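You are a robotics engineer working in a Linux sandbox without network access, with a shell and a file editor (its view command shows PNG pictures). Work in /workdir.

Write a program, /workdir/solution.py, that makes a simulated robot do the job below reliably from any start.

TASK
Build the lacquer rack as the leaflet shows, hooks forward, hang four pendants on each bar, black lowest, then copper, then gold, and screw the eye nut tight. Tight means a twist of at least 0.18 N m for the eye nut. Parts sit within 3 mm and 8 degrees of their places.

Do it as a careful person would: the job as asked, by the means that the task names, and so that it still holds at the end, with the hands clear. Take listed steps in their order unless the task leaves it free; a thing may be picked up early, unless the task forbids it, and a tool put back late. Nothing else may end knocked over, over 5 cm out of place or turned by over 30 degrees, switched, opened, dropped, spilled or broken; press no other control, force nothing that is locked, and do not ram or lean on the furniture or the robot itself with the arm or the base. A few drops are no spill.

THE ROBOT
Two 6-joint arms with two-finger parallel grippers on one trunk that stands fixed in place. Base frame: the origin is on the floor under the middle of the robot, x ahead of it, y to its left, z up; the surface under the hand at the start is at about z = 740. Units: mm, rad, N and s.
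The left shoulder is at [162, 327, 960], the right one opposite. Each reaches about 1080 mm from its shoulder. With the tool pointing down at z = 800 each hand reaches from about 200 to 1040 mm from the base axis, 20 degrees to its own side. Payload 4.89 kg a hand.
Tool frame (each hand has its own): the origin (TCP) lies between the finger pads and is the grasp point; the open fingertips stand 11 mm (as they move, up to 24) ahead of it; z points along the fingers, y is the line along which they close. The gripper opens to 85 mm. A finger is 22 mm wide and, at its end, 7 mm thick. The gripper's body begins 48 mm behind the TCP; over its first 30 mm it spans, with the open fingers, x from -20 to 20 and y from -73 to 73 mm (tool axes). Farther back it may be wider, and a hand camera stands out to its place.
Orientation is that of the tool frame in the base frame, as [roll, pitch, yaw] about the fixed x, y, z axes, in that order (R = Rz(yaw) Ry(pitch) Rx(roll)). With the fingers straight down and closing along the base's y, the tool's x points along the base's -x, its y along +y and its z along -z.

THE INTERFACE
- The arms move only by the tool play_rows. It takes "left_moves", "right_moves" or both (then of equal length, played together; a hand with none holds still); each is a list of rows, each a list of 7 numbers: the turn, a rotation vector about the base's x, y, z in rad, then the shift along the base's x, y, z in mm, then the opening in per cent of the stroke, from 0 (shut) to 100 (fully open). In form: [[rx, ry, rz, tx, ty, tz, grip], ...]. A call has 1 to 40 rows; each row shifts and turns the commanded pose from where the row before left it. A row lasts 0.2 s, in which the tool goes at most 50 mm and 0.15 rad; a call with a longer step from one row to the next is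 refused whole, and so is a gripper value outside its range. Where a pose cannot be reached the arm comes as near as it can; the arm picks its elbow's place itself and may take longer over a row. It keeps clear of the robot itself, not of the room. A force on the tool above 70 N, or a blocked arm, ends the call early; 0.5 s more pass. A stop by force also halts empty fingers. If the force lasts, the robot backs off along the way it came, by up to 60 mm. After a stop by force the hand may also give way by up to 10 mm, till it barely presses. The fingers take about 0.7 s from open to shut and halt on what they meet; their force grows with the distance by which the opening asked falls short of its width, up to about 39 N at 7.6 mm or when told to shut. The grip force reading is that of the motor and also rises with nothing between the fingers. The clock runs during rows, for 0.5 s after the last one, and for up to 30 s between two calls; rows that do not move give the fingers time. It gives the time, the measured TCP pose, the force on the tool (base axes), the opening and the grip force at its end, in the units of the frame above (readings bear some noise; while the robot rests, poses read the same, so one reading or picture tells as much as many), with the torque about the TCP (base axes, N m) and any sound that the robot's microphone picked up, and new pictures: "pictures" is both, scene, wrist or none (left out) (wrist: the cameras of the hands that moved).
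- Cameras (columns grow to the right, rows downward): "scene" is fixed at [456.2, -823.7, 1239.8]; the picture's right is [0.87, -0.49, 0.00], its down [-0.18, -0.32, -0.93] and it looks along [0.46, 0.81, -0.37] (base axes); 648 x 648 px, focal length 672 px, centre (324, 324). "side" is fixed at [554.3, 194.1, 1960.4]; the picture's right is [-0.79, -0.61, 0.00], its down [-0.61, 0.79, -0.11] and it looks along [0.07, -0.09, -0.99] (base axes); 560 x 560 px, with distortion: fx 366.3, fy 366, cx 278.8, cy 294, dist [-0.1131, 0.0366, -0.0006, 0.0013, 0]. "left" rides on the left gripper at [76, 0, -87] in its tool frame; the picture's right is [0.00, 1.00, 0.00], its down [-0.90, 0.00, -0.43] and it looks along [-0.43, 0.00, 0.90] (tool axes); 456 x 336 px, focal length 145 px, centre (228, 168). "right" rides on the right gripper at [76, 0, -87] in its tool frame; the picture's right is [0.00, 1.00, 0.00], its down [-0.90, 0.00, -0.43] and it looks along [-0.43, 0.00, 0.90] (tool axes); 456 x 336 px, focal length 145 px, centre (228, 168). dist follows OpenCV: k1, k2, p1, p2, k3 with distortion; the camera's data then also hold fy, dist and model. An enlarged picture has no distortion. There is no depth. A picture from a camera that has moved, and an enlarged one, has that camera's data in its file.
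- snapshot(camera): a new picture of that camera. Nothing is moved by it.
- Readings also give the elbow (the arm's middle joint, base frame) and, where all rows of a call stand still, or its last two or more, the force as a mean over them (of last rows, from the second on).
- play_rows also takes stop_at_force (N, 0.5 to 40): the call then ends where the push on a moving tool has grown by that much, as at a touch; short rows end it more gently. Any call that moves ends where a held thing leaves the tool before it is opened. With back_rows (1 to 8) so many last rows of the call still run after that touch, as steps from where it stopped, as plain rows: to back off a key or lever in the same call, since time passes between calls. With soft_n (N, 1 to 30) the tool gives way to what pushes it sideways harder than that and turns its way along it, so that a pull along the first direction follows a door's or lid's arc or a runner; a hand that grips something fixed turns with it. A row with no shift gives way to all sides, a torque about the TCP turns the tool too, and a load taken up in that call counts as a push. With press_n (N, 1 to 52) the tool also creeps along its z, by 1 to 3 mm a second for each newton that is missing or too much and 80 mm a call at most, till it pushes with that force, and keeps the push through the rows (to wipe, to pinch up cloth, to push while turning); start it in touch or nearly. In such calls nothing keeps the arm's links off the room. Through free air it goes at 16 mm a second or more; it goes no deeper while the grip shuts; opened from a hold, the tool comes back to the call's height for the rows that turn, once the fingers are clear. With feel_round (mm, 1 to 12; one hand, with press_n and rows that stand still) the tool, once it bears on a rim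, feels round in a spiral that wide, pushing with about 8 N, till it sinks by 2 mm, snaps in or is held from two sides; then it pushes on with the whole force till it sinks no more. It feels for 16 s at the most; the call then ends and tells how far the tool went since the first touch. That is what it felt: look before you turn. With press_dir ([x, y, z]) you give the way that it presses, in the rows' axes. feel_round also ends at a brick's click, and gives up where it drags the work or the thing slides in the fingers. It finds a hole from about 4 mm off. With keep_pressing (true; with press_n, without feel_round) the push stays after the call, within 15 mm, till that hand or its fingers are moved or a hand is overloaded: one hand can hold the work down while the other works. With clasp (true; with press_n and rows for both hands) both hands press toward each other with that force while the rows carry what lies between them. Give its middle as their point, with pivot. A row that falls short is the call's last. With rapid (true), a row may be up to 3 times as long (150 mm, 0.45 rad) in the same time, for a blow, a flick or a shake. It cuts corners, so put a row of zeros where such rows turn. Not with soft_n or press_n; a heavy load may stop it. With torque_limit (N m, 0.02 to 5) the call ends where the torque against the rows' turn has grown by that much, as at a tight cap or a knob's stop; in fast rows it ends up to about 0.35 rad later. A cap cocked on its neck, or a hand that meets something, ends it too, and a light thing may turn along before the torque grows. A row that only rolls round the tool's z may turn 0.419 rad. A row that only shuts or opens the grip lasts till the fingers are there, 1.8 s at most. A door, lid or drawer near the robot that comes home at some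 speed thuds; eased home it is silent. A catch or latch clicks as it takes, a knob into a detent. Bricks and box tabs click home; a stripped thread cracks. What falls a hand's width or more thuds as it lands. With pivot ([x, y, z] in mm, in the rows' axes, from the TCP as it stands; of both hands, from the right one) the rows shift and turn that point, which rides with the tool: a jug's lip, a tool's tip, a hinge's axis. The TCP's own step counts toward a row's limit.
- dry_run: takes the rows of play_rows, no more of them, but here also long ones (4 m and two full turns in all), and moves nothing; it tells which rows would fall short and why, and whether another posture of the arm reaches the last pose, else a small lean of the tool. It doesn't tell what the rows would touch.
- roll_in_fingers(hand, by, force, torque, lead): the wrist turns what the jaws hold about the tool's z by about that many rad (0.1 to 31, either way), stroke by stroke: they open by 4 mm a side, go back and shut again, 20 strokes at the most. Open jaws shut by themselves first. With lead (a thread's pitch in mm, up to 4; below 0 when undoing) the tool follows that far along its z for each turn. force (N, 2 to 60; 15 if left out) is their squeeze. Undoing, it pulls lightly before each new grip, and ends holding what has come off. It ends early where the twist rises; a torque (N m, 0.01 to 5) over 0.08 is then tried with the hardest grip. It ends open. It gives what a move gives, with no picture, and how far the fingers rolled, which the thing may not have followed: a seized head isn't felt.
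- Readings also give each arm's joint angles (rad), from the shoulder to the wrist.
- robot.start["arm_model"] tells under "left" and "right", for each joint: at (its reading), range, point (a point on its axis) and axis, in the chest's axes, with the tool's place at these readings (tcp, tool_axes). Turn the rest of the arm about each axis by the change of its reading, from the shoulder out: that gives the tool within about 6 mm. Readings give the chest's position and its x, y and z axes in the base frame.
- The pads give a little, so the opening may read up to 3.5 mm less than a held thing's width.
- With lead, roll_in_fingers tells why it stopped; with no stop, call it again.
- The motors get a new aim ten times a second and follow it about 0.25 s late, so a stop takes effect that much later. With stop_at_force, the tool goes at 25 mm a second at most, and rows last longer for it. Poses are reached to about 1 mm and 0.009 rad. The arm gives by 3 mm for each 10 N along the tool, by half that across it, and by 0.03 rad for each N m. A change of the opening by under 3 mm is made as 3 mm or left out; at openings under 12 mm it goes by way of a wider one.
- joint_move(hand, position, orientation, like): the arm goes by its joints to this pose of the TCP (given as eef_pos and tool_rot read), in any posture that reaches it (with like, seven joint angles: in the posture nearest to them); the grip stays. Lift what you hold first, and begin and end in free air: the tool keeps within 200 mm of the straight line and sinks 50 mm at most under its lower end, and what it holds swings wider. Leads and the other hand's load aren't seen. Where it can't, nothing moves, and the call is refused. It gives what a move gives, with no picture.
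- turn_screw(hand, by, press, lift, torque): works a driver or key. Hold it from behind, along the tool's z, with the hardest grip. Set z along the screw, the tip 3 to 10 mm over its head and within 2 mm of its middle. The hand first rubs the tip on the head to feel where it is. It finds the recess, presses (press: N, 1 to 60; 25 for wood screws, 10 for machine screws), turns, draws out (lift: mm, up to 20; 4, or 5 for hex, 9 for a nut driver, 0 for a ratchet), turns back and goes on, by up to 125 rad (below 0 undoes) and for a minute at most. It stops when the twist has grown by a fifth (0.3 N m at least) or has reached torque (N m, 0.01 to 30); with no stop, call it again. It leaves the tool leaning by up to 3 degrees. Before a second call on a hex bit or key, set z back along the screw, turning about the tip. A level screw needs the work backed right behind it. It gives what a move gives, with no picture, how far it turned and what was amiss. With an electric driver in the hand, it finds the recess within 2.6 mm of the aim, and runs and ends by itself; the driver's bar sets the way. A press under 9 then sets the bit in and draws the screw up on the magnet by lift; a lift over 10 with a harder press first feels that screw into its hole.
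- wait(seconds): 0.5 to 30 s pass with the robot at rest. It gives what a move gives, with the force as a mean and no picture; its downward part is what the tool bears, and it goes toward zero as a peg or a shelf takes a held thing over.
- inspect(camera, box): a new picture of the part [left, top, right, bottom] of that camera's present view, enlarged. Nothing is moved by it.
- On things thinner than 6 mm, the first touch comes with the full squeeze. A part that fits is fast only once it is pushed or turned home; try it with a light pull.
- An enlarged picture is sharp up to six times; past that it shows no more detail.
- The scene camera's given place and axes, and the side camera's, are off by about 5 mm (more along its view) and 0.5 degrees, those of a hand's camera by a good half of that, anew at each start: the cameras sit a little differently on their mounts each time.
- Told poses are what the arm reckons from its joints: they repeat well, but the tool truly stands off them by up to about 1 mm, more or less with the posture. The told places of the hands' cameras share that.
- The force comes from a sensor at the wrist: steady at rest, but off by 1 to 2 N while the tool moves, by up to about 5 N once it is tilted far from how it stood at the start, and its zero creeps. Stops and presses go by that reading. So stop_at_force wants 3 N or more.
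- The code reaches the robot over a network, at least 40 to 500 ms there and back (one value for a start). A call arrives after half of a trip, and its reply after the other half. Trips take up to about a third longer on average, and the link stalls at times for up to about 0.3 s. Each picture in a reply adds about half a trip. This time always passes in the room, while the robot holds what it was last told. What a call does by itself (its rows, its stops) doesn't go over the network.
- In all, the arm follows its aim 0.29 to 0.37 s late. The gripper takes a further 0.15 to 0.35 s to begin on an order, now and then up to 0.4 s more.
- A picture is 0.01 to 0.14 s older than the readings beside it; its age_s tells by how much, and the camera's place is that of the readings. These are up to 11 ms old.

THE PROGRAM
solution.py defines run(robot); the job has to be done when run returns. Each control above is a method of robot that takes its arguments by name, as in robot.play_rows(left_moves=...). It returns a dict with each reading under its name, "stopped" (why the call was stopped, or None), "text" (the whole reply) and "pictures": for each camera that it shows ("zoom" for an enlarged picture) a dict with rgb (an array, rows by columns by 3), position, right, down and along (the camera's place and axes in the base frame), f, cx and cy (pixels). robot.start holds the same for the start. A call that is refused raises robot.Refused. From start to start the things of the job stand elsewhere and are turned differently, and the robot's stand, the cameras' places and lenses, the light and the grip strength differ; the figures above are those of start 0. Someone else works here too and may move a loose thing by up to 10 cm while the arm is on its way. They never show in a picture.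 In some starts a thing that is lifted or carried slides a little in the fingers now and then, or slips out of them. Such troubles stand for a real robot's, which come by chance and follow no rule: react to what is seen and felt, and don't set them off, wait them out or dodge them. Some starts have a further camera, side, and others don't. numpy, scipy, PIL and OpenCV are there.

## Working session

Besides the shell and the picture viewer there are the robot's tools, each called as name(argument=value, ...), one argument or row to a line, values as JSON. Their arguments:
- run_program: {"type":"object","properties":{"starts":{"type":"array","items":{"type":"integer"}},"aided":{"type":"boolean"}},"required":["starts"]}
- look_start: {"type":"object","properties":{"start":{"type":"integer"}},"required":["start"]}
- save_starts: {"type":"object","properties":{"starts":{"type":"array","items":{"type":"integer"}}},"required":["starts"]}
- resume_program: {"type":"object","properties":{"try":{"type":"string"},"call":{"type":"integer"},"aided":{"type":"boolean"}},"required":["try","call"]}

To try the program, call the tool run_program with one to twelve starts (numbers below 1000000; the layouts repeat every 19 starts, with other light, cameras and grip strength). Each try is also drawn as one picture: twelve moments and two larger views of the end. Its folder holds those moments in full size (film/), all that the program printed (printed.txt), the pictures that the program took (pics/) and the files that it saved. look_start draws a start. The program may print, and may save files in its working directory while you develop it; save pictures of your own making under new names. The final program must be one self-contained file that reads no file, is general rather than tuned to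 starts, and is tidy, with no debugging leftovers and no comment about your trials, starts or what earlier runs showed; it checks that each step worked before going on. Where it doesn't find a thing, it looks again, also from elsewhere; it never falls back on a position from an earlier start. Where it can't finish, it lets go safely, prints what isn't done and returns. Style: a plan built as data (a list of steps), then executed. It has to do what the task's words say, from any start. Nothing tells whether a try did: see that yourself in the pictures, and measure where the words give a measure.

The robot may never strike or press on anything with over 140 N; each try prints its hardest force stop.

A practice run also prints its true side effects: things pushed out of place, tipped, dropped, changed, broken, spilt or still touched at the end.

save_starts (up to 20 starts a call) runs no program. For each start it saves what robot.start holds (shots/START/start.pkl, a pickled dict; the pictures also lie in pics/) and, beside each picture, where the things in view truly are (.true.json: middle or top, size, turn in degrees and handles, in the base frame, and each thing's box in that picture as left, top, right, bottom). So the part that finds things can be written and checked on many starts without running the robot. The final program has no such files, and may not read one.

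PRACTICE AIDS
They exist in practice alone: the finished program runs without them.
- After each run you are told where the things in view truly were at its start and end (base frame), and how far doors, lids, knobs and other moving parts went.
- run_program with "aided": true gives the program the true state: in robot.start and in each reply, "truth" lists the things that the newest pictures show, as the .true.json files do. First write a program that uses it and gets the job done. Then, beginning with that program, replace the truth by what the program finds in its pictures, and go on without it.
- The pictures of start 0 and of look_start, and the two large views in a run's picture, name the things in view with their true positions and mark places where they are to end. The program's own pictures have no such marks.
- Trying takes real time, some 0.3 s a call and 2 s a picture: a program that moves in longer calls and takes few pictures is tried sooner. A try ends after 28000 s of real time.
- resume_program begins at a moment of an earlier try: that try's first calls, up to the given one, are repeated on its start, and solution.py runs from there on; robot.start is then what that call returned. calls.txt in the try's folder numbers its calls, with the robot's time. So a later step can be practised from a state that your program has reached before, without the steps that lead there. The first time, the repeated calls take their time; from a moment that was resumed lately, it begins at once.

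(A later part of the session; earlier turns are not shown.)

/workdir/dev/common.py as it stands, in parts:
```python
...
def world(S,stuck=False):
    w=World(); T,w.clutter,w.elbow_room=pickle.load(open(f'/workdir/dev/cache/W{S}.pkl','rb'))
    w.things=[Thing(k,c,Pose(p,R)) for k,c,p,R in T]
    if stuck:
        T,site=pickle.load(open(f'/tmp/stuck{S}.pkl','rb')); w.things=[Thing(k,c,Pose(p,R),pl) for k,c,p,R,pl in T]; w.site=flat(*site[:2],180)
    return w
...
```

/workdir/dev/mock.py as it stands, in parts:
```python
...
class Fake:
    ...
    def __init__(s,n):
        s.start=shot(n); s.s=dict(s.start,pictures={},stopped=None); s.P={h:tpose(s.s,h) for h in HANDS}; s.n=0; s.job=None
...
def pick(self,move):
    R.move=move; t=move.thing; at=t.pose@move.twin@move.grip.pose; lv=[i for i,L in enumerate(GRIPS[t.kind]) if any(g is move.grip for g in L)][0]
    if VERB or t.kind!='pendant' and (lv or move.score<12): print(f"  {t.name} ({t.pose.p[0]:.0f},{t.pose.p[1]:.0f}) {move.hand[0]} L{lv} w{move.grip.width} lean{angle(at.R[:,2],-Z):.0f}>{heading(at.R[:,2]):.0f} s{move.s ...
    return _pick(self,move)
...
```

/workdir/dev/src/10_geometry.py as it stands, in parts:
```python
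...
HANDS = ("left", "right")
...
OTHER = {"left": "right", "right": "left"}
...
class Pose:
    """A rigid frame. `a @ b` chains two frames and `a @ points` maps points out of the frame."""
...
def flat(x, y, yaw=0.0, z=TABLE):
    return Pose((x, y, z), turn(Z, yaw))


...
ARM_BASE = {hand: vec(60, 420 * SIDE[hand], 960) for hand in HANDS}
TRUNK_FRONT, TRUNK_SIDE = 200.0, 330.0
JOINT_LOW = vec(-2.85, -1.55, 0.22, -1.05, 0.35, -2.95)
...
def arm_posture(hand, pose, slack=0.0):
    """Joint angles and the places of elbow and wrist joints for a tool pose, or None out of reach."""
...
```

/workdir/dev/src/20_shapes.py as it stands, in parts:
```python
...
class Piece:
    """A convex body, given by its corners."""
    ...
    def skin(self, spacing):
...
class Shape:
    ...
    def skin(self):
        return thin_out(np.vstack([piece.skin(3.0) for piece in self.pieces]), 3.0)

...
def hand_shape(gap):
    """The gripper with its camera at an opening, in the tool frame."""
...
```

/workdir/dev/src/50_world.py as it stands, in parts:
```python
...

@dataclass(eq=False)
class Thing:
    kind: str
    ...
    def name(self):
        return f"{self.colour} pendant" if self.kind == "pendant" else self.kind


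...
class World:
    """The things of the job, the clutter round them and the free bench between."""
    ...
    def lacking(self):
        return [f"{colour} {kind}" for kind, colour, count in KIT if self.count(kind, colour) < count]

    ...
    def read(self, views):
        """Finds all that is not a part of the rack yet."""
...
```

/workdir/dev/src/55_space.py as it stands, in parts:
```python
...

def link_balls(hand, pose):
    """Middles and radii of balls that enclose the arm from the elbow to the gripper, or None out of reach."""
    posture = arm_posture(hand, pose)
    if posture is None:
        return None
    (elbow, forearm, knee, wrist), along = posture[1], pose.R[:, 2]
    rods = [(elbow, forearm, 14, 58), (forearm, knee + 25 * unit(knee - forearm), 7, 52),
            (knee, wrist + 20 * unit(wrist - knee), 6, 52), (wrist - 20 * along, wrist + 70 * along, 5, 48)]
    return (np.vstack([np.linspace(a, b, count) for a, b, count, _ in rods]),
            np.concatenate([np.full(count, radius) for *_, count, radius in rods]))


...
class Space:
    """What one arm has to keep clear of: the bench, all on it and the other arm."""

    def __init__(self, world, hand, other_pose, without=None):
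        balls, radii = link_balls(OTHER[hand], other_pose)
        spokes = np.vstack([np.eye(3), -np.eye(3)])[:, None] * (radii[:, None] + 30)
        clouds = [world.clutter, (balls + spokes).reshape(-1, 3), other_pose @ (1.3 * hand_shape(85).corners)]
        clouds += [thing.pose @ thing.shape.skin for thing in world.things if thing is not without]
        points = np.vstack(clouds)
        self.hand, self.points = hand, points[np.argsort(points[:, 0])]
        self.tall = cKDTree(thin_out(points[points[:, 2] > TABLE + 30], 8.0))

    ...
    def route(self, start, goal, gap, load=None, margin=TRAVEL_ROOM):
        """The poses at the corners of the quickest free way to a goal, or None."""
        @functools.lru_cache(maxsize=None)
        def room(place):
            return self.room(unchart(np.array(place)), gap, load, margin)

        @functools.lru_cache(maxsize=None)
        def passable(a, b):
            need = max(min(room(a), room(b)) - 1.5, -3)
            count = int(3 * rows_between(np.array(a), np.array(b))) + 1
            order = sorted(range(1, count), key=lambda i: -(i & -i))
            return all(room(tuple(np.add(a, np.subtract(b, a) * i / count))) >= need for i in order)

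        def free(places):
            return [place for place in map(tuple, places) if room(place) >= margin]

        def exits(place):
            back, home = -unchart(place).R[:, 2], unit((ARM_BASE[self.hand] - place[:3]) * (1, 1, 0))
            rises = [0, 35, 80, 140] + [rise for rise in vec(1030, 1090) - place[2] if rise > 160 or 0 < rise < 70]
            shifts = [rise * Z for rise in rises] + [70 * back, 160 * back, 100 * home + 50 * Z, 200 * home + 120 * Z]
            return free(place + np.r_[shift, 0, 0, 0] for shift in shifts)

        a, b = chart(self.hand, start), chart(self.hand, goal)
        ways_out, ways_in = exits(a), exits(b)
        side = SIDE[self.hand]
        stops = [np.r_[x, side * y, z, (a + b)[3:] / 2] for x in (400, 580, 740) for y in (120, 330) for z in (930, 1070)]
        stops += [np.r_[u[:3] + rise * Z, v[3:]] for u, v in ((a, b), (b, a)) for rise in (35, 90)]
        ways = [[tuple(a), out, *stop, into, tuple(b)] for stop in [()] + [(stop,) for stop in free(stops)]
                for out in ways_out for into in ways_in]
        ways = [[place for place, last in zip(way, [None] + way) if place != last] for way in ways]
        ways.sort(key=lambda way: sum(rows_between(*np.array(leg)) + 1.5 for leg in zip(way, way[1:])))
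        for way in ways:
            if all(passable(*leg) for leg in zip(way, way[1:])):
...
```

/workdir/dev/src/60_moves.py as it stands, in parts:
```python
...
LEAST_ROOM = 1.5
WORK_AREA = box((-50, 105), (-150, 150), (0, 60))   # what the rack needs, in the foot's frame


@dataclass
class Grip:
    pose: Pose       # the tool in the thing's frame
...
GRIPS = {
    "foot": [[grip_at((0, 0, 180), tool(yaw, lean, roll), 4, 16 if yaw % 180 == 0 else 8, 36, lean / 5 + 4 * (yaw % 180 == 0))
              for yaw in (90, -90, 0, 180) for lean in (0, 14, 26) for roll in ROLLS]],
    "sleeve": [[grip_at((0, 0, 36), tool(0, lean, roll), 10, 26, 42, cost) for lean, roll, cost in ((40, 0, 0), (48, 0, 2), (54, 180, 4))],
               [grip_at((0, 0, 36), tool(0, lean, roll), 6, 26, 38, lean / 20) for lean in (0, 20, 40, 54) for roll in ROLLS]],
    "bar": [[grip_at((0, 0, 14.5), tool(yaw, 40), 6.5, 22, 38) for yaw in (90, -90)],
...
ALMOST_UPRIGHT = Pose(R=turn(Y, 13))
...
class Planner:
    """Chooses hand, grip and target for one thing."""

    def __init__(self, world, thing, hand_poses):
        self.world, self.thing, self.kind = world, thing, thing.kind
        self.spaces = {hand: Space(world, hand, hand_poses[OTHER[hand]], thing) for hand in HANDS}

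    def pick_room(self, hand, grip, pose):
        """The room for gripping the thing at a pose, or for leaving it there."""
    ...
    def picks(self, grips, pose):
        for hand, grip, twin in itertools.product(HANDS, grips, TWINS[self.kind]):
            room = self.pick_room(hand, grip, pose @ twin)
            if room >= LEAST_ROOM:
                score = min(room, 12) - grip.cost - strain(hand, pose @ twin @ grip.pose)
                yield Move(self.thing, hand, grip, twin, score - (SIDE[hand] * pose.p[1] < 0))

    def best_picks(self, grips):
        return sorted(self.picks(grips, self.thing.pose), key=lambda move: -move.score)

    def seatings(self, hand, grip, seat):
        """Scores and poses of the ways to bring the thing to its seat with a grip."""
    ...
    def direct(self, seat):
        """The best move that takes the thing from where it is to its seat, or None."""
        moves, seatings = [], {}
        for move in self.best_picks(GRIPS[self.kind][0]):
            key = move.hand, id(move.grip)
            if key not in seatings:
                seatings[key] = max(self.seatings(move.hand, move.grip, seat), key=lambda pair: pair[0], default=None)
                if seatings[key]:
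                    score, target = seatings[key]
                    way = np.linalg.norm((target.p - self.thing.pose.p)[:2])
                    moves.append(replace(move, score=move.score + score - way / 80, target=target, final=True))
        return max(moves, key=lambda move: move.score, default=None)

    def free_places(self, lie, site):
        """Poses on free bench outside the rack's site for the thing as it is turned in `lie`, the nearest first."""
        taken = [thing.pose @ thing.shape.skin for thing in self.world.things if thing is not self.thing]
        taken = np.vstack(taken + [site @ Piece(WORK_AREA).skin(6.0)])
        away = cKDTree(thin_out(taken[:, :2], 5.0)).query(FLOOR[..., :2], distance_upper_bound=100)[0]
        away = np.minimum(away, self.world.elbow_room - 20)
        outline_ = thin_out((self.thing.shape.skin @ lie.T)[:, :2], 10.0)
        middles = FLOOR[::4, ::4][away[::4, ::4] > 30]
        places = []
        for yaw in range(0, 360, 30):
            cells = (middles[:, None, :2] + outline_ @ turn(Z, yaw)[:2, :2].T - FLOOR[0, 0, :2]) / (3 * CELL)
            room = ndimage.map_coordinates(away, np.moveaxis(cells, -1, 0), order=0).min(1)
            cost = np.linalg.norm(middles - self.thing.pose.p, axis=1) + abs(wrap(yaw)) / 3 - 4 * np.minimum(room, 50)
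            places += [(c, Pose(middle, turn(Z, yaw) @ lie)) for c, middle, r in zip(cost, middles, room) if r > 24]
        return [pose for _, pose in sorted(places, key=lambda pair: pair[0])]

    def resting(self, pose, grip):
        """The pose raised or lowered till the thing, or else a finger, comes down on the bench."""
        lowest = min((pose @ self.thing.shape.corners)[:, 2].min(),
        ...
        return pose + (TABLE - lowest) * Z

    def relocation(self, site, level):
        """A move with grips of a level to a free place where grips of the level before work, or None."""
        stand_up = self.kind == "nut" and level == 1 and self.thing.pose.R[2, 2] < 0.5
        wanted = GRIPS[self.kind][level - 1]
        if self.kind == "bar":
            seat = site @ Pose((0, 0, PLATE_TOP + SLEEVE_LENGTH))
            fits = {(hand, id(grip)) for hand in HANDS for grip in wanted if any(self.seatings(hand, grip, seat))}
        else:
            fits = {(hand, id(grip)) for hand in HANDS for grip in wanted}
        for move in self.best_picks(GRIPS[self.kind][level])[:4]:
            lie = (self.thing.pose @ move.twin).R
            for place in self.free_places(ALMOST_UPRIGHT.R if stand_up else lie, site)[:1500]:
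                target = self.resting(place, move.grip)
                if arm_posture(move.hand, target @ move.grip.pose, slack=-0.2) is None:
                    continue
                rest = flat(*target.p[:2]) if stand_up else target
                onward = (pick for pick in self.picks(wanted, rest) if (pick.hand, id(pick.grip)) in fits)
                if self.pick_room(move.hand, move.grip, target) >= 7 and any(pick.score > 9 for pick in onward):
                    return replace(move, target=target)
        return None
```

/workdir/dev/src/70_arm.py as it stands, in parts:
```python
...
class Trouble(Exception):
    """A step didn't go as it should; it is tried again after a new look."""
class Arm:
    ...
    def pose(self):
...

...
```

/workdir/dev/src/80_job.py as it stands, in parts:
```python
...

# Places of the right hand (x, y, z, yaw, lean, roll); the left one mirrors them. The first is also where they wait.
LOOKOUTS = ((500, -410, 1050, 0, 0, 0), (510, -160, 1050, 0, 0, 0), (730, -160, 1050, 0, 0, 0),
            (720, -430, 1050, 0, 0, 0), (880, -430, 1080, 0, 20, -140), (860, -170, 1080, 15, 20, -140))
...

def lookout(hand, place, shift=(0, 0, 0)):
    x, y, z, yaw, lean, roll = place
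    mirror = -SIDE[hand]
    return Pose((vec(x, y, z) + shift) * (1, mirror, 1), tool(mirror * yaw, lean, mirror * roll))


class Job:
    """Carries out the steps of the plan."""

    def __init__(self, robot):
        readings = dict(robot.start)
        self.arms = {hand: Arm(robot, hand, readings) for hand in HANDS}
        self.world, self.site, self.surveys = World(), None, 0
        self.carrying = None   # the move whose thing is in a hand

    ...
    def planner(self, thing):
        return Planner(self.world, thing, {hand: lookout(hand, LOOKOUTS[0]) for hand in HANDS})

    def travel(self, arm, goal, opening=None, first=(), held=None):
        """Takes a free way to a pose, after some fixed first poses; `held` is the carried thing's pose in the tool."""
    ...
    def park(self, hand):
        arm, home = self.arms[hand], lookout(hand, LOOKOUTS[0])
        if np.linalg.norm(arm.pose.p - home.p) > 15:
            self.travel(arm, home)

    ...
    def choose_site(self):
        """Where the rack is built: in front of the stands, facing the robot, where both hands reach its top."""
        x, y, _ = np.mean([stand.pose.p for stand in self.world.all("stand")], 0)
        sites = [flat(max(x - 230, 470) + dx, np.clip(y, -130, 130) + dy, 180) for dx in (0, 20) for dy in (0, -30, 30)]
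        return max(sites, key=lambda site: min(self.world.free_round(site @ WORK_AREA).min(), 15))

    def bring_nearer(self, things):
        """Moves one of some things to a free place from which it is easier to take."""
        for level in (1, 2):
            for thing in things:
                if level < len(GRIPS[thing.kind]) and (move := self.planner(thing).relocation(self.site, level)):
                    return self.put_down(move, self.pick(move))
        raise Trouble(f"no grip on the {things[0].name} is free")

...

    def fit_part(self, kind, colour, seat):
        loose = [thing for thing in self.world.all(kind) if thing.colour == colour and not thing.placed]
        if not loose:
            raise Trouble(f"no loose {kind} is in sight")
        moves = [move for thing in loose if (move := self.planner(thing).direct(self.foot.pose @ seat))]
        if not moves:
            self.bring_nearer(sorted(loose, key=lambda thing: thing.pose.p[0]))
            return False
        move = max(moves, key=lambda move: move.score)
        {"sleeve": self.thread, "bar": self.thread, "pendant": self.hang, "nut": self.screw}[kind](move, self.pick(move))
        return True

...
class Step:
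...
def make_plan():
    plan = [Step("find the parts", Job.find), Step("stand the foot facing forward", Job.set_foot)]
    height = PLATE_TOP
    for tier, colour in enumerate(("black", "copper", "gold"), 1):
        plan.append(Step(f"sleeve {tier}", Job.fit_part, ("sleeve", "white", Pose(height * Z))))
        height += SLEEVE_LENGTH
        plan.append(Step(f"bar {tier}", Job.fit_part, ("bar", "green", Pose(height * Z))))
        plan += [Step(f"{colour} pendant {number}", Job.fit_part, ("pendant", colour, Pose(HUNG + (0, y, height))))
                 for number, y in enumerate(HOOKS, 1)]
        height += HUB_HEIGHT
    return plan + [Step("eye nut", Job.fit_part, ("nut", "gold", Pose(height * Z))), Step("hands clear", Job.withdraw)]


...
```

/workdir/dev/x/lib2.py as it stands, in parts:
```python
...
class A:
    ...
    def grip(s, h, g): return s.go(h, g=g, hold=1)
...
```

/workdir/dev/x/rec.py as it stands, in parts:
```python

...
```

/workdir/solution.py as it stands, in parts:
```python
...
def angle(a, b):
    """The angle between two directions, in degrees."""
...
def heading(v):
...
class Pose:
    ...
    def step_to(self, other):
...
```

```bash
cd /workdir && export OMP_NUM_THREADS=1 OPENBLAS_NUM_THREADS=1 && python3 - <<'E'
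def sub(f,a,b):
    s=open(f).read(); assert a in s,(f,a); open(f,'w').write(s.replace(a,b))
sub('dev/src/10_geometry.py','TRUNK_FRONT, TRUNK_SIDE = 200.0, 330.0','TRUNK_FRONT, TRUNK_SIDE = 150.0, 330.0')
f='dev/src/55_space.py'
sub(f,'def __init__(self, world, hand, other_pose, without=None):','def __init__(self, world, hand, other_pose, without=None, extra=()):')
sub(f,'other_pose @ (1.3 * hand_shape(85).corners)]','other_pose @ (1.3 * hand_shape(85).corners), *extra]')
f='dev/src/60_moves.py'
sub(f,'''WORK_AREA = box((-50, 105), (-150, 150), (0, 60))   # what the rack needs, in the foot's frame
''','''# In the foot's frame: what the work on the rack needs of the bench, and what the finished rack fills.
WORK_AREA = box((-50, 105), (-150, 150), (0, 60))
FINISHED_RACK = Piece(box((-10, 35), (-140, 140), (0, POST_TOP))).skin(8.0)
''')
sub(f,'''    def __init__(self, world, thing, hand_poses):
        self.world, self.thing, self.kind = world, thing, thing.kind
        self.spaces = {hand: Space(world, hand, hand_poses[OTHER[hand]], thing) for hand in HANDS}
''','''    def __init__(self, world, thing, site, rack_finished=False):
        self.world, self.thing, self.kind, self.site = world, thing, thing.kind, site
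        extra = [site @ FINISHED_RACK] * rack_finished
        self.spaces = {hand: Space(world, hand, home(OTHER[hand]), thing, extra) for hand in HANDS}

    @functools.cached_property
    def later(self):
        return Planner(self.world, self.thing, self.site, rack_finished=True)
''')
sub(f,'def free_places(self, lie, site):','def free_places(self, lie):')
sub(f,'taken + [site @ Piece','taken + [self.site @ Piece')
s=open(f).read(); i=s.index('    def relocation')
s=s[:i]+'''    @functools.lru_cache(maxsize=None)
    def fits(self, hand, grip):
        """Whether a hand can bring the thing to the rack with a grip."""
        return self.kind != "bar" or any(self.seatings(hand, grip, self.site @ Pose((PLATE_TOP + SLEEVE_LENGTH) * Z)))

    def handy(self, pose, level=0):
        """Whether a grip of a level will work well on the thing at a pose, however far the rack has grown."""
        return any(pick.score > 8 and self.fits(pick.hand, pick.grip) for pick in self.later.picks(GRIPS[self.kind][level], pose))

    def relocation(self, level):
        """A move with grips of a level to a free place where grips of the level before work, or None."""
        stand_up = self.kind == "nut" and level == 1 and self.thing.pose.R[2, 2] < 0.5
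        for move in self.best_picks(GRIPS[self.kind][level])[:4]:
            lie = (self.thing.pose @ move.twin).R
            for place in self.free_places(ALMOST_UPRIGHT.R if stand_up else lie)[:1500]:
                target = self.resting(place, move.grip)
                if arm_posture(move.hand, target @ move.grip.pose, slack=-0.2) is None:
                    continue
                rest = flat(*target.p[:2]) if stand_up else target
                if self.pick_room(move.hand, move.grip, target) >= 7 and self.handy(rest, level - 1):
                    return replace(move, target=target)
        return None
'''
s=s.replace('@dataclass\nclass Grip:','@dataclass(eq=False)\nclass Grip:').replace('key = move.hand, id(move.grip)','key = move.hand, move.grip')
open(f,'w').write(s)
f='dev/src/80_job.py'
s=open(f).read()
i=s.index('# Places of the right hand'); j=s.index('TIGHT =')
look=s[i:j]; s=s[:i]+s[j:]
i=s.index('def lookout'); j=s.index('class Job')
look+='\n\n'+s[i:j]+'def home(hand):\n    return lookout(hand, LOOKOUTS[0])\n\n\n'; s=s[:i]+s[j:]
s=s.replace('''        return Planner(self.world, thing, {hand: lookout(hand, LOOKOUTS[0]) for hand in HANDS})''','''        return Planner(self.world, thing, self.site)''')
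s=s.replace('''        arm, home = self.arms[hand], lookout(hand, LOOKOUTS[0])
        if np.linalg.norm(arm.pose.p - home.p) > 15:
            self.travel(arm, home)''','''        if np.linalg.norm(self.arms[hand].pose.p - home(hand).p) > 15:
            self.travel(self.arms[hand], home(hand))''')
s=s.replace('.relocation(self.site, level)','.relocation(level)').replace('max(x - 230, 470)','max(x - 305, 520)')
s=s.replace('''    def fit_part(self''','''    def lay_out_bars(self):
        """Brings the bars nearer that the arm couldn't reach past the growing rack."""
        far = [bar for bar in self.world.all("bar") if not self.planner(bar).handy(bar.pose)]
        if far:
            self.bring_nearer(sorted(far, key=lambda bar: bar.pose.p[0]))
        return not far

    def fit_part(self''')
s=s.replace('Job.set_foot)]','Job.set_foot),\n            Step("lay the bars within reach", Job.lay_out_bars)]')
open(f,'w').write(s)
sub('dev/src/55_space.py','\n\ndef link_balls','\n'+look.rstrip('\n')+'\n\n\ndef link_balls')
E
cat > dev/mockall.sh <<'E'
cd /workdir; export OMP_NUM_THREADS=1 OPENBLAS_NUM_THREADS=1
(timeout 560 python3 dev/mock.py 0 1 2 3 4 5 6 7 8 > /tmp/mA.txt 2>&1 & timeout 560 python3 dev/mock.py 9 10 11 12 13 14 15 16 17 18 > /tmp/mB.txt 2>&1; wait); cat /tmp/mA.txt /tmp/mB.txt
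E
bash dev/mockall.sh
```

```text
0:  bar (644,45) l L1 w22 lean0>0 s12 -> (680,90);  bar (974,-11) r L1 w5 lean35>-0 s7 -> (920,-30);  bar (1035,-19) r L1 w5 lean35>0 s6 -> (710,-120);  bar (920,-30) l L0 w22 lean40>-90 s7;eye nut: no grip on the nut is free
RESURVEY
   [179 calls, sim 616 s, cpu 17 s]
1:  bar (645,-157) r L1 w22 lean20>81 s11 -> (680,-120);  bar (914,-150) r L1 w22 lean20>91 s7 -> (890,-120);  bar (985,-120) r L1 w5 lean35>0 s7 -> (620,-450);  bar (620,-450) r L0 w22 lean40>-90 s11;  sleeve (1002,-386) r L1 w26 lean20>15 s11 -> (980,-390);  bar (890,-120) r L0 w22 lean40>91 s10;eye nut: no grip on the nut is free
RESURVEY
   [190 calls, sim 635 s, cpu 16 s]
2:  bar (533,66) l L1 w22 lean0>0 s12 -> (500,150);  sleeve (527,-199) r L1 w26 lean0>0 s12 -> (530,-330);  bar (885,-121) l L1 w5 lean35>-0 s6 -> (710,-150);  bar (710,-150) r L0 w22 lean40>-120 s12;  bar (823,-136) r L0 w22 lean40>90 s11;  bar (500,150) r L0 w22 lean40>12 s10;  nut (776,-394) r L2 wNone lean0>26 s8 -> (800,-240);  nut (800,-240) l L1 w26 lean43>-60 s11 -> (800,-210);The rack is built.
   [204 calls, sim 885 s, cpu 19 s]
3:  bar (582,-22) r L1 w22 lean0>0 s12 -> (620,150);  bar (912,-150) r L1 w22 lean20>86 s11 -> (890,-120);  bar (987,-119) r L1 w5 lean35>0 s7 -> (740,-150);  bar (740,-150) l L0 w22 lean40>-60 s11;  bar (890,-120) r L0 w22 lean40>86 s10;  bar (620,150) l L0 w22 lean40>-170 s9;  nut (958,-395) r L2 wNone lean25>-72 s9 -> (920,-240);  nut (920,-240) r L1 w26 lean43>-57 s12 -> (800,-210);The rack is built.
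   [202 calls, sim 877 s, cpu 20 s]
4:  bar (595,-0) r L1 w22 lean0>0 s12 -> (650,30);  bar (979,43) l L1 w5 lean35>2 s7 -> (590,-300);black pendant 4: no grip on the black pendant is free
RESURVEY
   [69 calls, sim 233 s, cpu 7 s]
5:  bar (571,81) l L1 w22 lean0>0 s12 -> (560,330);  bar (936,30) l L1 w5 lean35>-0 s6 -> (560,-300);  bar (560,-300) r L0 w22 lean40>90 s11;  bar (872,30) l L0 w22 lean40>-90 s10;  bar (560,330) l L0 w22 lean40>6 s9;  nut (815,-254) r L2 wNone lean0>3 s12 -> (830,-90);  nut (830,-90) l L1 w26 lean43>-102 s11 -> (830,-60);The rack is built.
   [194 calls, sim 854 s, cpu 21 s]
6:  bar (633,94) l L1 w22 lean0>0 s12 -> (650,240);  bar (985,80) l L1 w5 lean35>-0 s7 -> (770,60);  bar (770,60) l L0 w22 lean40>-120 s12;  sleeve (1019,-184) r L1 w26 lean20>15 s9 -> (950,-180);  bar (922,76) l L0 w22 lean40>-88 s10;  nut (952,-134) r L1 w26 lean43>-43 s5 -> (740,30);The rack is built.
   [194 calls, sim 854 s, cpu 15 s]
7:  bar (479,-137) r L1 w22 lean0>0 s12 -> (350,-150);  sleeve (563,48) l L1 w26 lean0>0 s12 -> (470,150);  bar (835,-70) r L1 w5 lean25>-0 s4 -> (410,150);  bar (772,-70) r L0 w22 lean40>-90 s11;  bar (410,150) r L0 w22 lean40>60 s11;gold pendant 4: no grip on the gold pendant is free
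RESURVEY
   [177 calls, sim 588 s, cpu 19 s]
8:  bar (428,1) l L1 w22 lean0>0 s12 -> (350,0);  bar (713,301) l L1 w22 lean20>-163 s11 -> (800,360);  bar (794,-4) l L1 w5 lean25>-3 s4 -> (770,0);  bar (770,0) l L0 w22 lean40>-93 s12;  bar (800,360) l L0 w22 lean40>-133 s6;  nut (800,-200) r L2 wNone lean0>-10 s9 -> (770,-150);  nut (770,-150) r L1 w26 lean43>-82 s12 -> (740,-120);The rack is built.
   [202 calls, sim 859 s, cpu 16 s]
9:  bar (518,-60) r L1 w22 lean0>0 s12 -> (530,-390);  bar (936,-70) r L1 w5 lean35>0 s7 -> (740,-90);  bar (530,-390) r L0 w22 lean40>-104 s11;  sleeve (952,-326) r L1 w26 lean20>0 s11 -> (920,-330);  bar (872,-70) r L0 w22 lean40>90 s10;  nut (912,-254) r L2 wNone lean25>53 s8 -> (890,-180);  nut (890,-180) r L1 w26 lean43>-37 s12 -> (860,-180);The rack is built.
   [205 calls, sim 884 s, cpu 19 s]
10:  bar (568,-118) r L1 w22 lean0>0 s12 -> (620,-360);  bar (986,-121) r L1 w5 lean35>-0 s7 -> (590,-540);  bar (620,-360) r L0 w22 lean40>68 s12;  bar (923,-121) r L0 w22 lean40>90 s10;  bar (590,-540) r L0 w22 lean40>-30 s9;  nut (692,-176) r L1 w26 lean43>124 s7 -> (710,-180);The rack is built.
   [187 calls, sim 837 s, cpu 19 s]
11:  bar (578,-101) r L1 w22 lean0>0 s12 -> (620,-240);  bar (982,-3) r L1 w5 lean35>-1 s7 -> (740,0);  bar (620,-240) r L0 w22 lean40>61 s12;  bar (891,-28) l L0 w22 lean40>-101 s8;  nut (1006,-300) r L2 wNone lean25>3 s6 -> (920,-150);  nut (920,-150) l L1 w26 lean43>-72 s9 -> (890,-120);  nut (890,-120) r L0 w26 lean0>0 s12;The rack is built.
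   [193 calls, sim 852 s, cpu 15 s]
12:  bar (539,6) l L1 w22 lean0>0 s12 -> (560,330);  bar (933,31) l L1 w5 lean35>0 s7 -> (710,30);  bar (860,4) l L0 w22 lean40>-86 s11;  sleeve (978,286) l L0 w26 lean40>-75 s3;  bar (560,330) l L0 w22 lean40>24 s10;  nut (910,-175) r L2 wNone lean25>57 s11 -> (860,-90);  nut (860,-90) r L1 w26 lean43>-63 s12 -> (860,-90);  nut (860,-90) r L0 w26 lean0>0 s12;The rack is built.
   [191 calls, sim 847 s, cpu 18 s]
13:  bar (571,-183) r L1 w22 lean0>0 s12 -> (650,-210);  bar (896,-141) r L1 w22 lean0>0 s12 -> (860,-120);  bar (977,-135) r L1 w5 lean35>2 s7 -> (620,-510);  bar (860,-120) r L0 w22 lean40>-65 s11;  bar (620,-510) r L0 w22 lean40>92 s10;  nut (705,-221) r L2 wNone lean0>95 s12 -> (710,-210);  nut (710,-210) r L1 w26 lean43>163 s8 -> (710,-210);The rack is built.
   [204 calls, sim 881 s, cpu 21 s]
14:  bar (713,11) l L1 w22 lean0>0 s12 -> (710,-30);  bar (967,-35) r L1 w5 lean35>2 s7 -> (920,-30);  bar (1037,-21) r L1 w5 lean35>-0 s6 -> (650,-330);  bar (650,-330) r L0 w22 lean40>-90 s11;  bar (920,-30) l L0 w22 lean40>-88 s8;  nut (1052,-281) r L2 wNone lean25>40 s-0 -> (980,-90);  nut (980,-90) r L1 w26 lean43>-5 s12 -> (830,-60);The rack is built.
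   [202 calls, sim 876 s, cpu 18 s]
15:  bar (536,-114) r L1 w22 lean0>0 s12 -> (530,-390);  bar (839,-33) r L1 w22 lean0>0 s7 -> (830,-90);  bar (903,-16) r L1 w5 lean35>-0 s7 -> (710,-60);  bar (530,-390) r L0 w22 lean40>-99 s11;  sleeve (915,-223) r L0 w26 lean40>-30 s10;  bar (830,-90) l L0 w22 lean40>-89 s10;  nut (946,-341) r L2 wNone lean0>-62 s10 -> (860,-180);  nut (860,-180) r L1 w26 lean43>-48 s12 -> (860,-180);The rack is built.
   [205 calls, sim 884 s, cpu 20 s]
16:  bar (490,-65) r L1 w22 lean0>0 s12 -> (440,-330);  bar (886,-20) l L1 w5 lean35>-0 s6 -> (680,-30);  bar (822,-20) l L0 w22 lean40>-90 s10;  bar (440,-330) r L0 w22 lean40>119 s10;  nut (545,-222) r L1 w26 lean43>160 s2 -> (530,-240);The rack is built.
   [186 calls, sim 831 s, cpu 17 s]
17:  bar (624,108) l L1 w22 lean0>0 s12 -> (650,240);  bar (985,80) l L1 w5 lean35>-0 s7 -> (710,30);  bar (650,240) l L0 w22 lean40>-72 s11;  sleeve (962,-150) r L0 w26 lean40>-45 s10;  bar (908,108) l L0 w22 lean40>-91 s10;  nut (844,-61) r L2 wNone lean0>66 s6 -> (830,-30);  nut (830,-30) r L1 w26 lean43>-65 s11 -> (800,30);The rack is built.
   [194 calls, sim 852 s, cpu 17 s]
18:  bar (547,42) l L1 w22 lean0>0 s12 -> (560,240);  nut (539,-160) r L1 w26 lean43>-100 s12 -> (530,-180);stand the foot facing forward: there is no free way for the right hand
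stand the foot facing forward: there is no free way for the right hand
stand the foot facing forward: there is no free way for the right hand
stand the foot facing forward: there is no free way for the right hand
stand the foot facing forward: there is no free way for the right hand
Not done: stand the foot facing forward, lay the bars within reach, sleeve 1, bar 1, black pendant 1, black pendant 2, black pendant 3, black pendant 4, sleeve 2, bar 2, copper pendant 1, copper pendant 2, copper pendant 3, copper pendant 4, sleeve 3, bar 3, gold pendant 1, gold pendant 2, gold pendant 3, gold pendant 4, eye nut, hands clear
   [18 calls, sim 61 s, cpu 1 s]
```

```bash
cd /workdir && export OMP_NUM_THREADS=1 OPENBLAS_NUM_THREADS=1 && cat > dev/x/trace.py <<'E'


# ---- dev harness: logs fits and moves to trace.txt
_T = open('trace.txt', 'w'); _S = dict(job=None, troubles=0, quiet=False)
def _log(*a):
    j = _S['job']; arm = j.arms['left']
    print(f"[{arm.robot.n} {arm.readings['time']:.0f}s]", *a, file=_T, flush=True)
def _f(v, d=1): return '(' + ','.join(f'{x:.{d}f}' for x in v) + ')'
_init = Job.__init__
def _new_init(self, robot): _init(self, robot); _S['job'] = self
Job.__init__ = _new_init
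_fit = fit
def fit(shape, colour, pose, views, free, others=(), **kw):
    r = _fit(shape, colour, pose, views, free, others, **kw)
    if not _S['quiet']:
        import sys
        kind = [k for k, s in SHAPES.items() if s is shape]; d = pose.step_to(r.pose)
        who = sys._getframe(1).f_code.co_name; who = sys._getframe(2).f_code.co_name if who == 'refit' else who
        _log('  fit', who, kind[0] if kind else '?', f'm{r.match:.2f} e{r.extra:.2f} n{r.count}', 'd', _f(d[:3]), _f(np.degrees(d[3:])), 'at', _f(r.pose.p), f'{heading(r.pose.R[:, 0]):.1f}')
    return r
_read = World.read
def _new_read(self, *a, **k):
    _S['quiet'] = True
    try: return _read(self, *a, **k)
    finally:
        _S['quiet'] = False
        _log('survey', [(t.name[:6], _f(t.pose.p, 0)) for t in self.things if not t.placed and t.kind not in ('pendant', 'stand')], self.lacking())
World.read = _new_read
_pick = Job.pick
def _new_pick(self, move):
    t = move.thing; at = t.pose @ move.twin @ move.grip.pose
    _log('PICK', t.name, _f(t.pose.p, 0), move.hand, f'w{move.grip.width} lean{angle(at.R[:, 2], -Z):.0f}>{heading(at.R[:, 2]):.0f} s{move.score:.0f}', '->', _f(move.target.p, 0))
    return _pick(self, move)
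Job.pick = _new_pick
_call = Arm.call
def _new_call(self, control, **kw):
    stopped = _call(self, control, **kw); r = self.readings; h = self.hand
    rows = kw.get(h + '_moves', ())
    if stopped or len(kw) > 1 or len(rows) == 1:
        _log('  ', control[:4], h[0], len(rows), {k[:5]: v for k, v in kw.items() if 'moves' not in k and k != 'hand'}, _f(r[h + '_eef_pos']), 'F', _f(r[h + '_contact_force']), 'gap', self.gap, (stopped or '')[:90])
    return stopped
Arm.call = _new_call
_Trouble = Trouble.__init__
def _new_trouble(self, *a):
    _log('TROUBLE', *a); _S['troubles'] += 1
    if _S['troubles'] > MAX_TROUBLES: raise RuntimeError('too many troubles: ' + a[0])
Trouble.__init__ = _new_trouble
MAX_TROUBLES = 3
E
cat > dev/build.sh <<'E'
cd /workdir; if [ "$1" = final ]; then cat dev/src/*.py > solution.py; else cat dev/src/*.py dev/x/trace.py dev/x/rec.py "$@" > solution.py; fi; python3 -c "import ast;ast.parse(open('/workdir/solution.py').read())"; wc -l solution.py
E
bash dev/build.sh
```

```text
1687 solution.py
```

run_program(
  starts=[5,6,11,17],
  aided=true,
)

```text
start 5: the program crashed; ended at 816 s after 323 calls; force stops 0; side effects: none; picture: runs/014_start5/film.png
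truly, at the start (base frame, mm): rack foot middle [755.0, 30.0, 859.0], turned -90.0 degrees; spacer sleeve middle [760.0, 154.0, 767.0], turned -113.0 degrees; hook bar middle [563.0, 74.0, 748.0], turned -54.0 degrees; black fan pendant middle [655.0, 235.0, 770.0], turned -90.0 degrees; black fan pendant middle [691.0, -175.0, 770.0], turned -90.0 degrees; black fan pendant middle [763.0, 235.0, 770.0], turned -90.0 degrees; black fan pendant middle [799.0, -175.0, 770.0], turned -90.0 degrees; spacer sleeve middle [794.0, 331.0, 767.0], turned -136.0 degrees; hook bar middle [861.0, 30.0, 748.0], turned -90.0 degrees; copper fan pendant middle [655.0, -175.0, 770.0], turned -90.0 degrees; copper fan pendant middle [727.0, 235.0, 770.0], turned -90.0 degrees; copper fan pendant middle [763.0, -175.0, 770.0], turned -90.0 degrees; copper fan pendant middle [835.0, 235.0, 770.0], turned -90.0 degrees; spacer sleeve middle [699.0, -103.0, 767.0], turned 139.0 degrees; hook bar middle [924.0, 30.0, 748.0], turned -90.0 degrees; gold fan pendant middle [691.0, 235.0, 770.0], turned -90.0 degrees
truly, at the end (base frame, mm): rack foot middle [497.0, 30.0, 859.0], turned -90.0 degrees; spacer sleeve middle [522.0, 30.0, 853.0], turned 142.0 degrees; hook bar middle [511.0, 30.0, 959.0], turned -90.0 degrees; black fan pendant middle [503.0, 68.0, 800.0], turned -90.0 degrees; black fan pendant middle [504.0, -7.0, 800.0], turned -90.0 degrees; black fan pendant middle [504.0, 143.0, 800.0], turned -90.0 degrees; black fan pendant middle [503.0, -83.0, 800.0], turned -90.0 degrees; spacer sleeve middle [523.0, 30.0, 923.0], turned -107.0 degrees; hook bar middle [511.0, 30.0, 888.0], turned -90.0 degrees; copper fan pendant middle [503.0, 143.0, 870.0], turned -90.0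 degrees; copper fan pendant middle [503.0, 67.0, 870.0], turned -90.0 degrees; copper fan pendant middle [503.0, -9.0, 870.0], turned -90.0 degrees; copper fan pendant middle [503.0, -84.0, 870.0], turned -90.0 degrees; spacer sleeve middle [523.0, 29.0, 783.0], turned -26.0 degrees; hook bar middle [511.0, 30.0, 818.0], turned -90.0 degrees; gold fan pendant middle [504.0, 67.0, 938.0], turned -90.0 degrees
stand the foot facing forward: something is under the bar
gold pendant 2: the gold pendant isn't seen in its place
gold pendant 2: the right hand didn't get there: stopped in row 16 (right hand): the held thing left the tool; the commanded pose is now the measured one
[323 calls, wall 1299 s, cpu 69 s, began 14:36:29]
Traceback (most recent call last):
  File "solution.py", line 1686, in run
    try: _run(r)
         ~~~~^^^
  File "solution.py", line 1608, in run
    if not carry_out(job, step):
           ~~~~~~~~~^^^^^^^^^^^
  File "solution.py", line 1597, in carry_out
    if step.action(job, *step.arguments):
       ~~~~~~~~~~~^^^^^^^^^^^^^^^^^^^^^^
  File "solution.py", line 1544, in fit_part
    raise Trouble(f"no loose {kind} is in sight")
          ~~~~~~~^^^^^^^^^^^^^^^^^^^^^^^^^^^^^^^^
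  File "solution.py", line 1657, in _new_trouble
    if _S['troubles'] > MAX_TROUBLES: raise RuntimeError('too many troubles: ' + a[0])
                                      ^^^^^^^^^^^^^^^^^^^^^^^^^^^^^^^^^^^^^^^^^^^^^^^^
RuntimeError: too many troubles: no loose pendant is in sight

start 6: the program crashed; ended at 185 s after 103 calls; force stops 0; side effects: none; picture: runs/014_start6/film.png
truly, at the start (base frame, mm): rack foot middle [786.0, 146.0, 859.0], turned 66.0 degrees; spacer sleeve middle [828.0, 429.0, 767.0], turned -118.0 degrees; hook bar middle [621.0, 96.0, 748.0], turned -100.0 degrees; black fan pendant middle [705.0, 285.0, 770.0], turned -90.0 degrees; black fan pendant middle [741.0, -125.0, 770.0], turned -90.0 degrees; black fan pendant middle [813.0, 285.0, 770.0], turned -90.0 degrees; black fan pendant middle [849.0, -125.0, 770.0], turned -90.0 degrees; spacer sleeve middle [661.0, 347.0, 767.0], turned 22.0 degrees; hook bar middle [911.0, 76.0, 748.0], turned -88.0 degrees; copper fan pendant middle [705.0, -125.0, 770.0], turned -90.0 degrees; copper fan pendant middle [777.0, 285.0, 770.0], turned -90.0 degrees; copper fan pendant middle [813.0, -125.0, 770.0], turned -90.0 degrees; copper fan pendant middle [885.0, 285.0, 770.0], turned -90.0 degrees; spacer sleeve middle [1020.0, -185.0, 767.0], turned 138.0 degrees; hook bar middle [974.0, 80.0, 748.0], turned -90.0 degrees; gold fan pendant middle [741.0, 285.0, 770.0], turned -90.0 degrees
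truly, at the end (base frame, mm): rack foot middle [741.0, 154.0, 867.0], turned 66.0 degrees; spacer sleeve middle [828.0, 429.0, 767.0], turned -118.0 degrees; hook bar middle [628.0, 148.0, 748.0], turned -89.0 degrees; black fan pendant middle [705.0, 285.0, 770.0], turned -90.0 degrees; black fan pendant middle [741.0, -125.0, 770.0], turned -90.0 degrees; black fan pendant middle [813.0, 285.0, 770.0], turned -90.0 degrees; black fan pendant middle [849.0, -125.0, 770.0], turned -90.0 degrees; spacer sleeve middle [661.0, 347.0, 767.0], turned 22.0 degrees; hook bar middle [911.0, 76.0, 748.0], turned -88.0 degrees; copper fan pendant middle [705.0, -125.0, 770.0], turned -90.0 degrees; copper fan pendant middle [777.0, 285.0, 770.0], turned -90.0 degrees; copper fan pendant middle [813.0, -125.0, 770.0], turned -90.0 degrees; copper fan pendant middle [885.0, 285.0, 770.0], turned -90.0 degrees; spacer sleeve middle [1020.0, -185.0, 767.0], turned 138.0 degrees; hook bar middle [974.0, 80.0, 748.0], turned -90.0 degrees; gold fan pendant middle [741.0, 285.0, 770.0], turned -90.0 degrees
stand the foot facing forward: the left hand didn't get there: stopped in row 8 (left hand): the held thing left the tool; the commanded pose is now the measured one
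stand the foot facing forward: the left hand didn't get there: stopped in row 10 (left hand): the held thing left the tool; the commanded pose is now the measured one
stand the foot facing forward: the left hand didn't get there: stopped in row 9 (left hand): the held thing left the tool; the commanded pose is now the measured one
[103 calls, wall 281 s, cpu 46 s, began 14:36:28]
Traceback (most recent call last):
  File "solution.py", line 1686, in run
    try: _run(r)
         ~~~~^^^
  File "solution.py", line 1608, in run
    if not carry_out(job, step):
           ~~~~~~~~~^^^^^^^^^^^
  File "solution.py", line 1597, in carry_out
    if step.action(job, *step.arguments):
       ~~~~~~~~~~~^^^^^^^^^^^^^^^^^^^^^^
  File "solution.py", line 1524, in set_foot
    step = self.foot.pose.step_to(self.site)
           ^^^^^^^^^
  File "solution.py", line 1248, in foot
    return self.world.all("foot")[0]
           ~~~~~~~~~~~~~~~~~~~~~~^^^
IndexError: list index out of range

start 11: the program crashed; ended at 694 s after 329 calls; force stops 0; side effects: none; picture: runs/014_start11/film.png
truly, at the start (base frame, mm): rack foot middle [753.0, -57.0, 859.0], turned -86.0 degrees; spacer sleeve middle [989.0, 272.0, 767.0], turned 148.0 degrees; hook bar middle [569.0, -95.0, 748.0], turned -119.0 degrees; black fan pendant middle [705.0, 185.0, 770.0], turned -90.0 degrees; black fan pendant middle [741.0, -225.0, 770.0], turned -90.0 degrees; black fan pendant middle [813.0, 185.0, 770.0], turned -90.0 degrees; black fan pendant middle [849.0, -225.0, 770.0], turned -90.0 degrees; spacer sleeve middle [887.0, 248.0, 767.0], turned 104.0 degrees; hook bar middle [880.0, -24.0, 748.0], turned -101.0 degrees; copper fan pendant middle [705.0, -225.0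, 770.0], turned -90.0 degrees; copper fan pendant middle [777.0, 185.0, 770.0], turned -90.0 degrees; copper fan pendant middle [813.0, -225.0, 770.0], turned -90.0 degrees; copper fan pendant middle [885.0, 185.0, 770.0], turned -90.0 degrees; spacer sleeve middle [942.0, -282.0, 767.0], turned 11.0 degrees; hook bar middle [970.0, -2.0, 748.0], turned -91.0 degrees; gold fan pendant middle [741.0, 185.0, 770.0], turned -90.0 degrees
truly, at the end (base frame, mm): rack foot middle [518.0, -21.0, 859.0], turned -90.0 degrees; spacer sleeve middle [542.0, -21.0, 923.0], turned -166.0 degrees; hook bar middle [531.0, -22.0, 888.0], turned -90.0 degrees; black fan pendant middle [524.0, 15.0, 800.0], turned -90.0 degrees; black fan pendant middle [524.0, -59.0, 800.0], turned -90.0 degrees; black fan pendant middle [524.0, 92.0, 800.0], turned -90.0 degrees; black fan pendant middle [523.0, -135.0, 800.0], turned -90.0 degrees; spacer sleeve middle [542.0, -22.0, 783.0], turned 118.0 degrees; hook bar middle [531.0, -21.0, 958.0], turned -90.0 degrees; copper fan pendant middle [524.0, 91.0, 870.0], turned -90.0 degrees; copper fan pendant middle [523.0, 16.0, 870.0], turned -90.0 degrees; copper fan pendant middle [523.0, -60.0, 870.0], turned -90.0 degrees; copper fan pendant middle [524.0, -134.0, 870.0], turned -90.0 degrees; spacer sleeve middle [542.0, -22.0, 853.0], turned -18.0 degrees; hook bar middle [531.0, -22.0, 818.0], turned -90.0 degrees; gold fan pendant middle [524.0, 15.0, 938.0], turned -90.0 degrees
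gold pendant 2: the gold pendant isn't seen in its place
gold pendant 4: no loose pendant is in sight
gold pendant 4: no loose pendant is in sight
[329 calls, wall 1180 s, cpu 60 s, began 14:36:28]
Traceback (most recent call last):
  File "solution.py", line 1686, in run
    try: _run(r)
         ~~~~^^^
  File "solution.py", line 1608, in run
    if not carry_out(job, step):
           ~~~~~~~~~^^^^^^^^^^^
  File "solution.py", line 1597, in carry_out
    if step.action(job, *step.arguments):
       ~~~~~~~~~~~^^^^^^^^^^^^^^^^^^^^^^
  File "solution.py", line 1544, in fit_part
    raise Trouble(f"no loose {kind} is in sight")
          ~~~~~~~^^^^^^^^^^^^^^^^^^^^^^^^^^^^^^^^
  File "solution.py", line 1657, in _new_trouble
    if _S['troubles'] > MAX_TROUBLES: raise RuntimeError('too many troubles: ' + a[0])
                                      ^^^^^^^^^^^^^^^^^^^^^^^^^^^^^^^^^^^^^^^^^^^^^^^^
RuntimeError: too many troubles: no loose pendant is in sight

start 17: the program crashed; ended at 633 s after 330 calls; force stops 0; side effects: none; picture: runs/014_start17/film.png
truly, at the start (base frame, mm): rack foot middle [782.0, 71.0, 859.0], turned -86.0 degrees; spacer sleeve middle [824.0, 214.0, 767.0], turned 116.0 degrees; hook bar middle [613.0, 110.0, 748.0], turned -102.0 degrees; black fan pendant middle [705.0, 285.0, 770.0], turned -90.0 degrees; black fan pendant middle [741.0, -125.0, 770.0], turned -90.0 degrees; black fan pendant middle [813.0, 285.0, 770.0], turned -90.0 degrees; black fan pendant middle [849.0, -125.0, 770.0], turned -90.0 degrees; spacer sleeve middle [655.0, 378.0, 767.0], turned 94.0 degrees; hook bar middle [897.0, 108.0, 748.0], turned -91.0 degrees; copper fan pendant middle [705.0, -125.0, 770.0], turned -90.0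 degrees; copper fan pendant middle [777.0, 285.0, 770.0], turned -90.0 degrees; copper fan pendant middle [813.0, -125.0, 770.0], turned -90.0 degrees; copper fan pendant middle [885.0, 285.0, 770.0], turned -90.0 degrees; spacer sleeve middle [963.0, -151.0, 767.0], turned -120.0 degrees; hook bar middle [974.0, 80.0, 748.0], turned -90.0 degrees; gold fan pendant middle [741.0, 285.0, 770.0], turned -90.0 degrees
truly, at the end (base frame, mm): rack foot middle [516.0, 80.0, 859.0], turned -90.0 degrees; spacer sleeve middle [541.0, 80.0, 783.0], turned -34.0 degrees; hook bar middle [529.0, 80.0, 888.0], turned -89.0 degrees; black fan pendant middle [522.0, 117.0, 800.0], turned -90.0 degrees; black fan pendant middle [522.0, 42.0, 800.0], turned -90.0 degrees; black fan pendant middle [521.0, 193.0, 800.0], turned -90.0 degrees; black fan pendant middle [522.0, -33.0, 800.0], turned -90.0 degrees; spacer sleeve middle [541.0, 81.0, 853.0], turned -26.0 degrees; hook bar middle [529.0, 80.0, 958.0], turned -90.0 degrees; copper fan pendant middle [520.0, 192.0, 870.0], turned -89.0 degrees; copper fan pendant middle [521.0, 117.0, 870.0], turned -89.0 degrees; copper fan pendant middle [522.0, 41.0, 870.0], turned -89.0 degrees; copper fan pendant middle [523.0, -33.0, 870.0], turned -89.0 degrees; spacer sleeve middle [541.0, 80.0, 923.0], turned 14.0 degrees; hook bar middle [530.0, 80.0, 818.0], turned -90.0 degrees; gold fan pendant middle [521.0, 116.0, 938.0], turned -90.0 degrees
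gold pendant 2: the gold pendant isn't seen in its place
gold pendant 4: no loose pendant is in sight
gold pendant 4: no loose pendant is in sight
[330 calls, wall 1109 s, cpu 69 s, began 14:36:29]
Traceback (most recent call last):
  File "solution.py", line 1686, in run
    try: _run(r)
         ~~~~^^^
  File "solution.py", line 1608, in run
    if not carry_out(job, step):
           ~~~~~~~~~^^^^^^^^^^^
  File "solution.py", line 1597, in carry_out
    if step.action(job, *step.arguments):
       ~~~~~~~~~~~^^^^^^^^^^^^^^^^^^^^^^
  File "solution.py", line 1544, in fit_part
    raise Trouble(f"no loose {kind} is in sight")
          ~~~~~~~^^^^^^^^^^^^^^^^^^^^^^^^^^^^^^^^
  File "solution.py", line 1657, in _new_trouble
    if _S['troubles'] > MAX_TROUBLES: raise RuntimeError('too many troubles: ' + a[0])
                                      ^^^^^^^^^^^^^^^^^^^^^^^^^^^^^^^^^^^^^^^^^^^^^^^^
RuntimeError: too many troubles: no loose pendant is in sight
```

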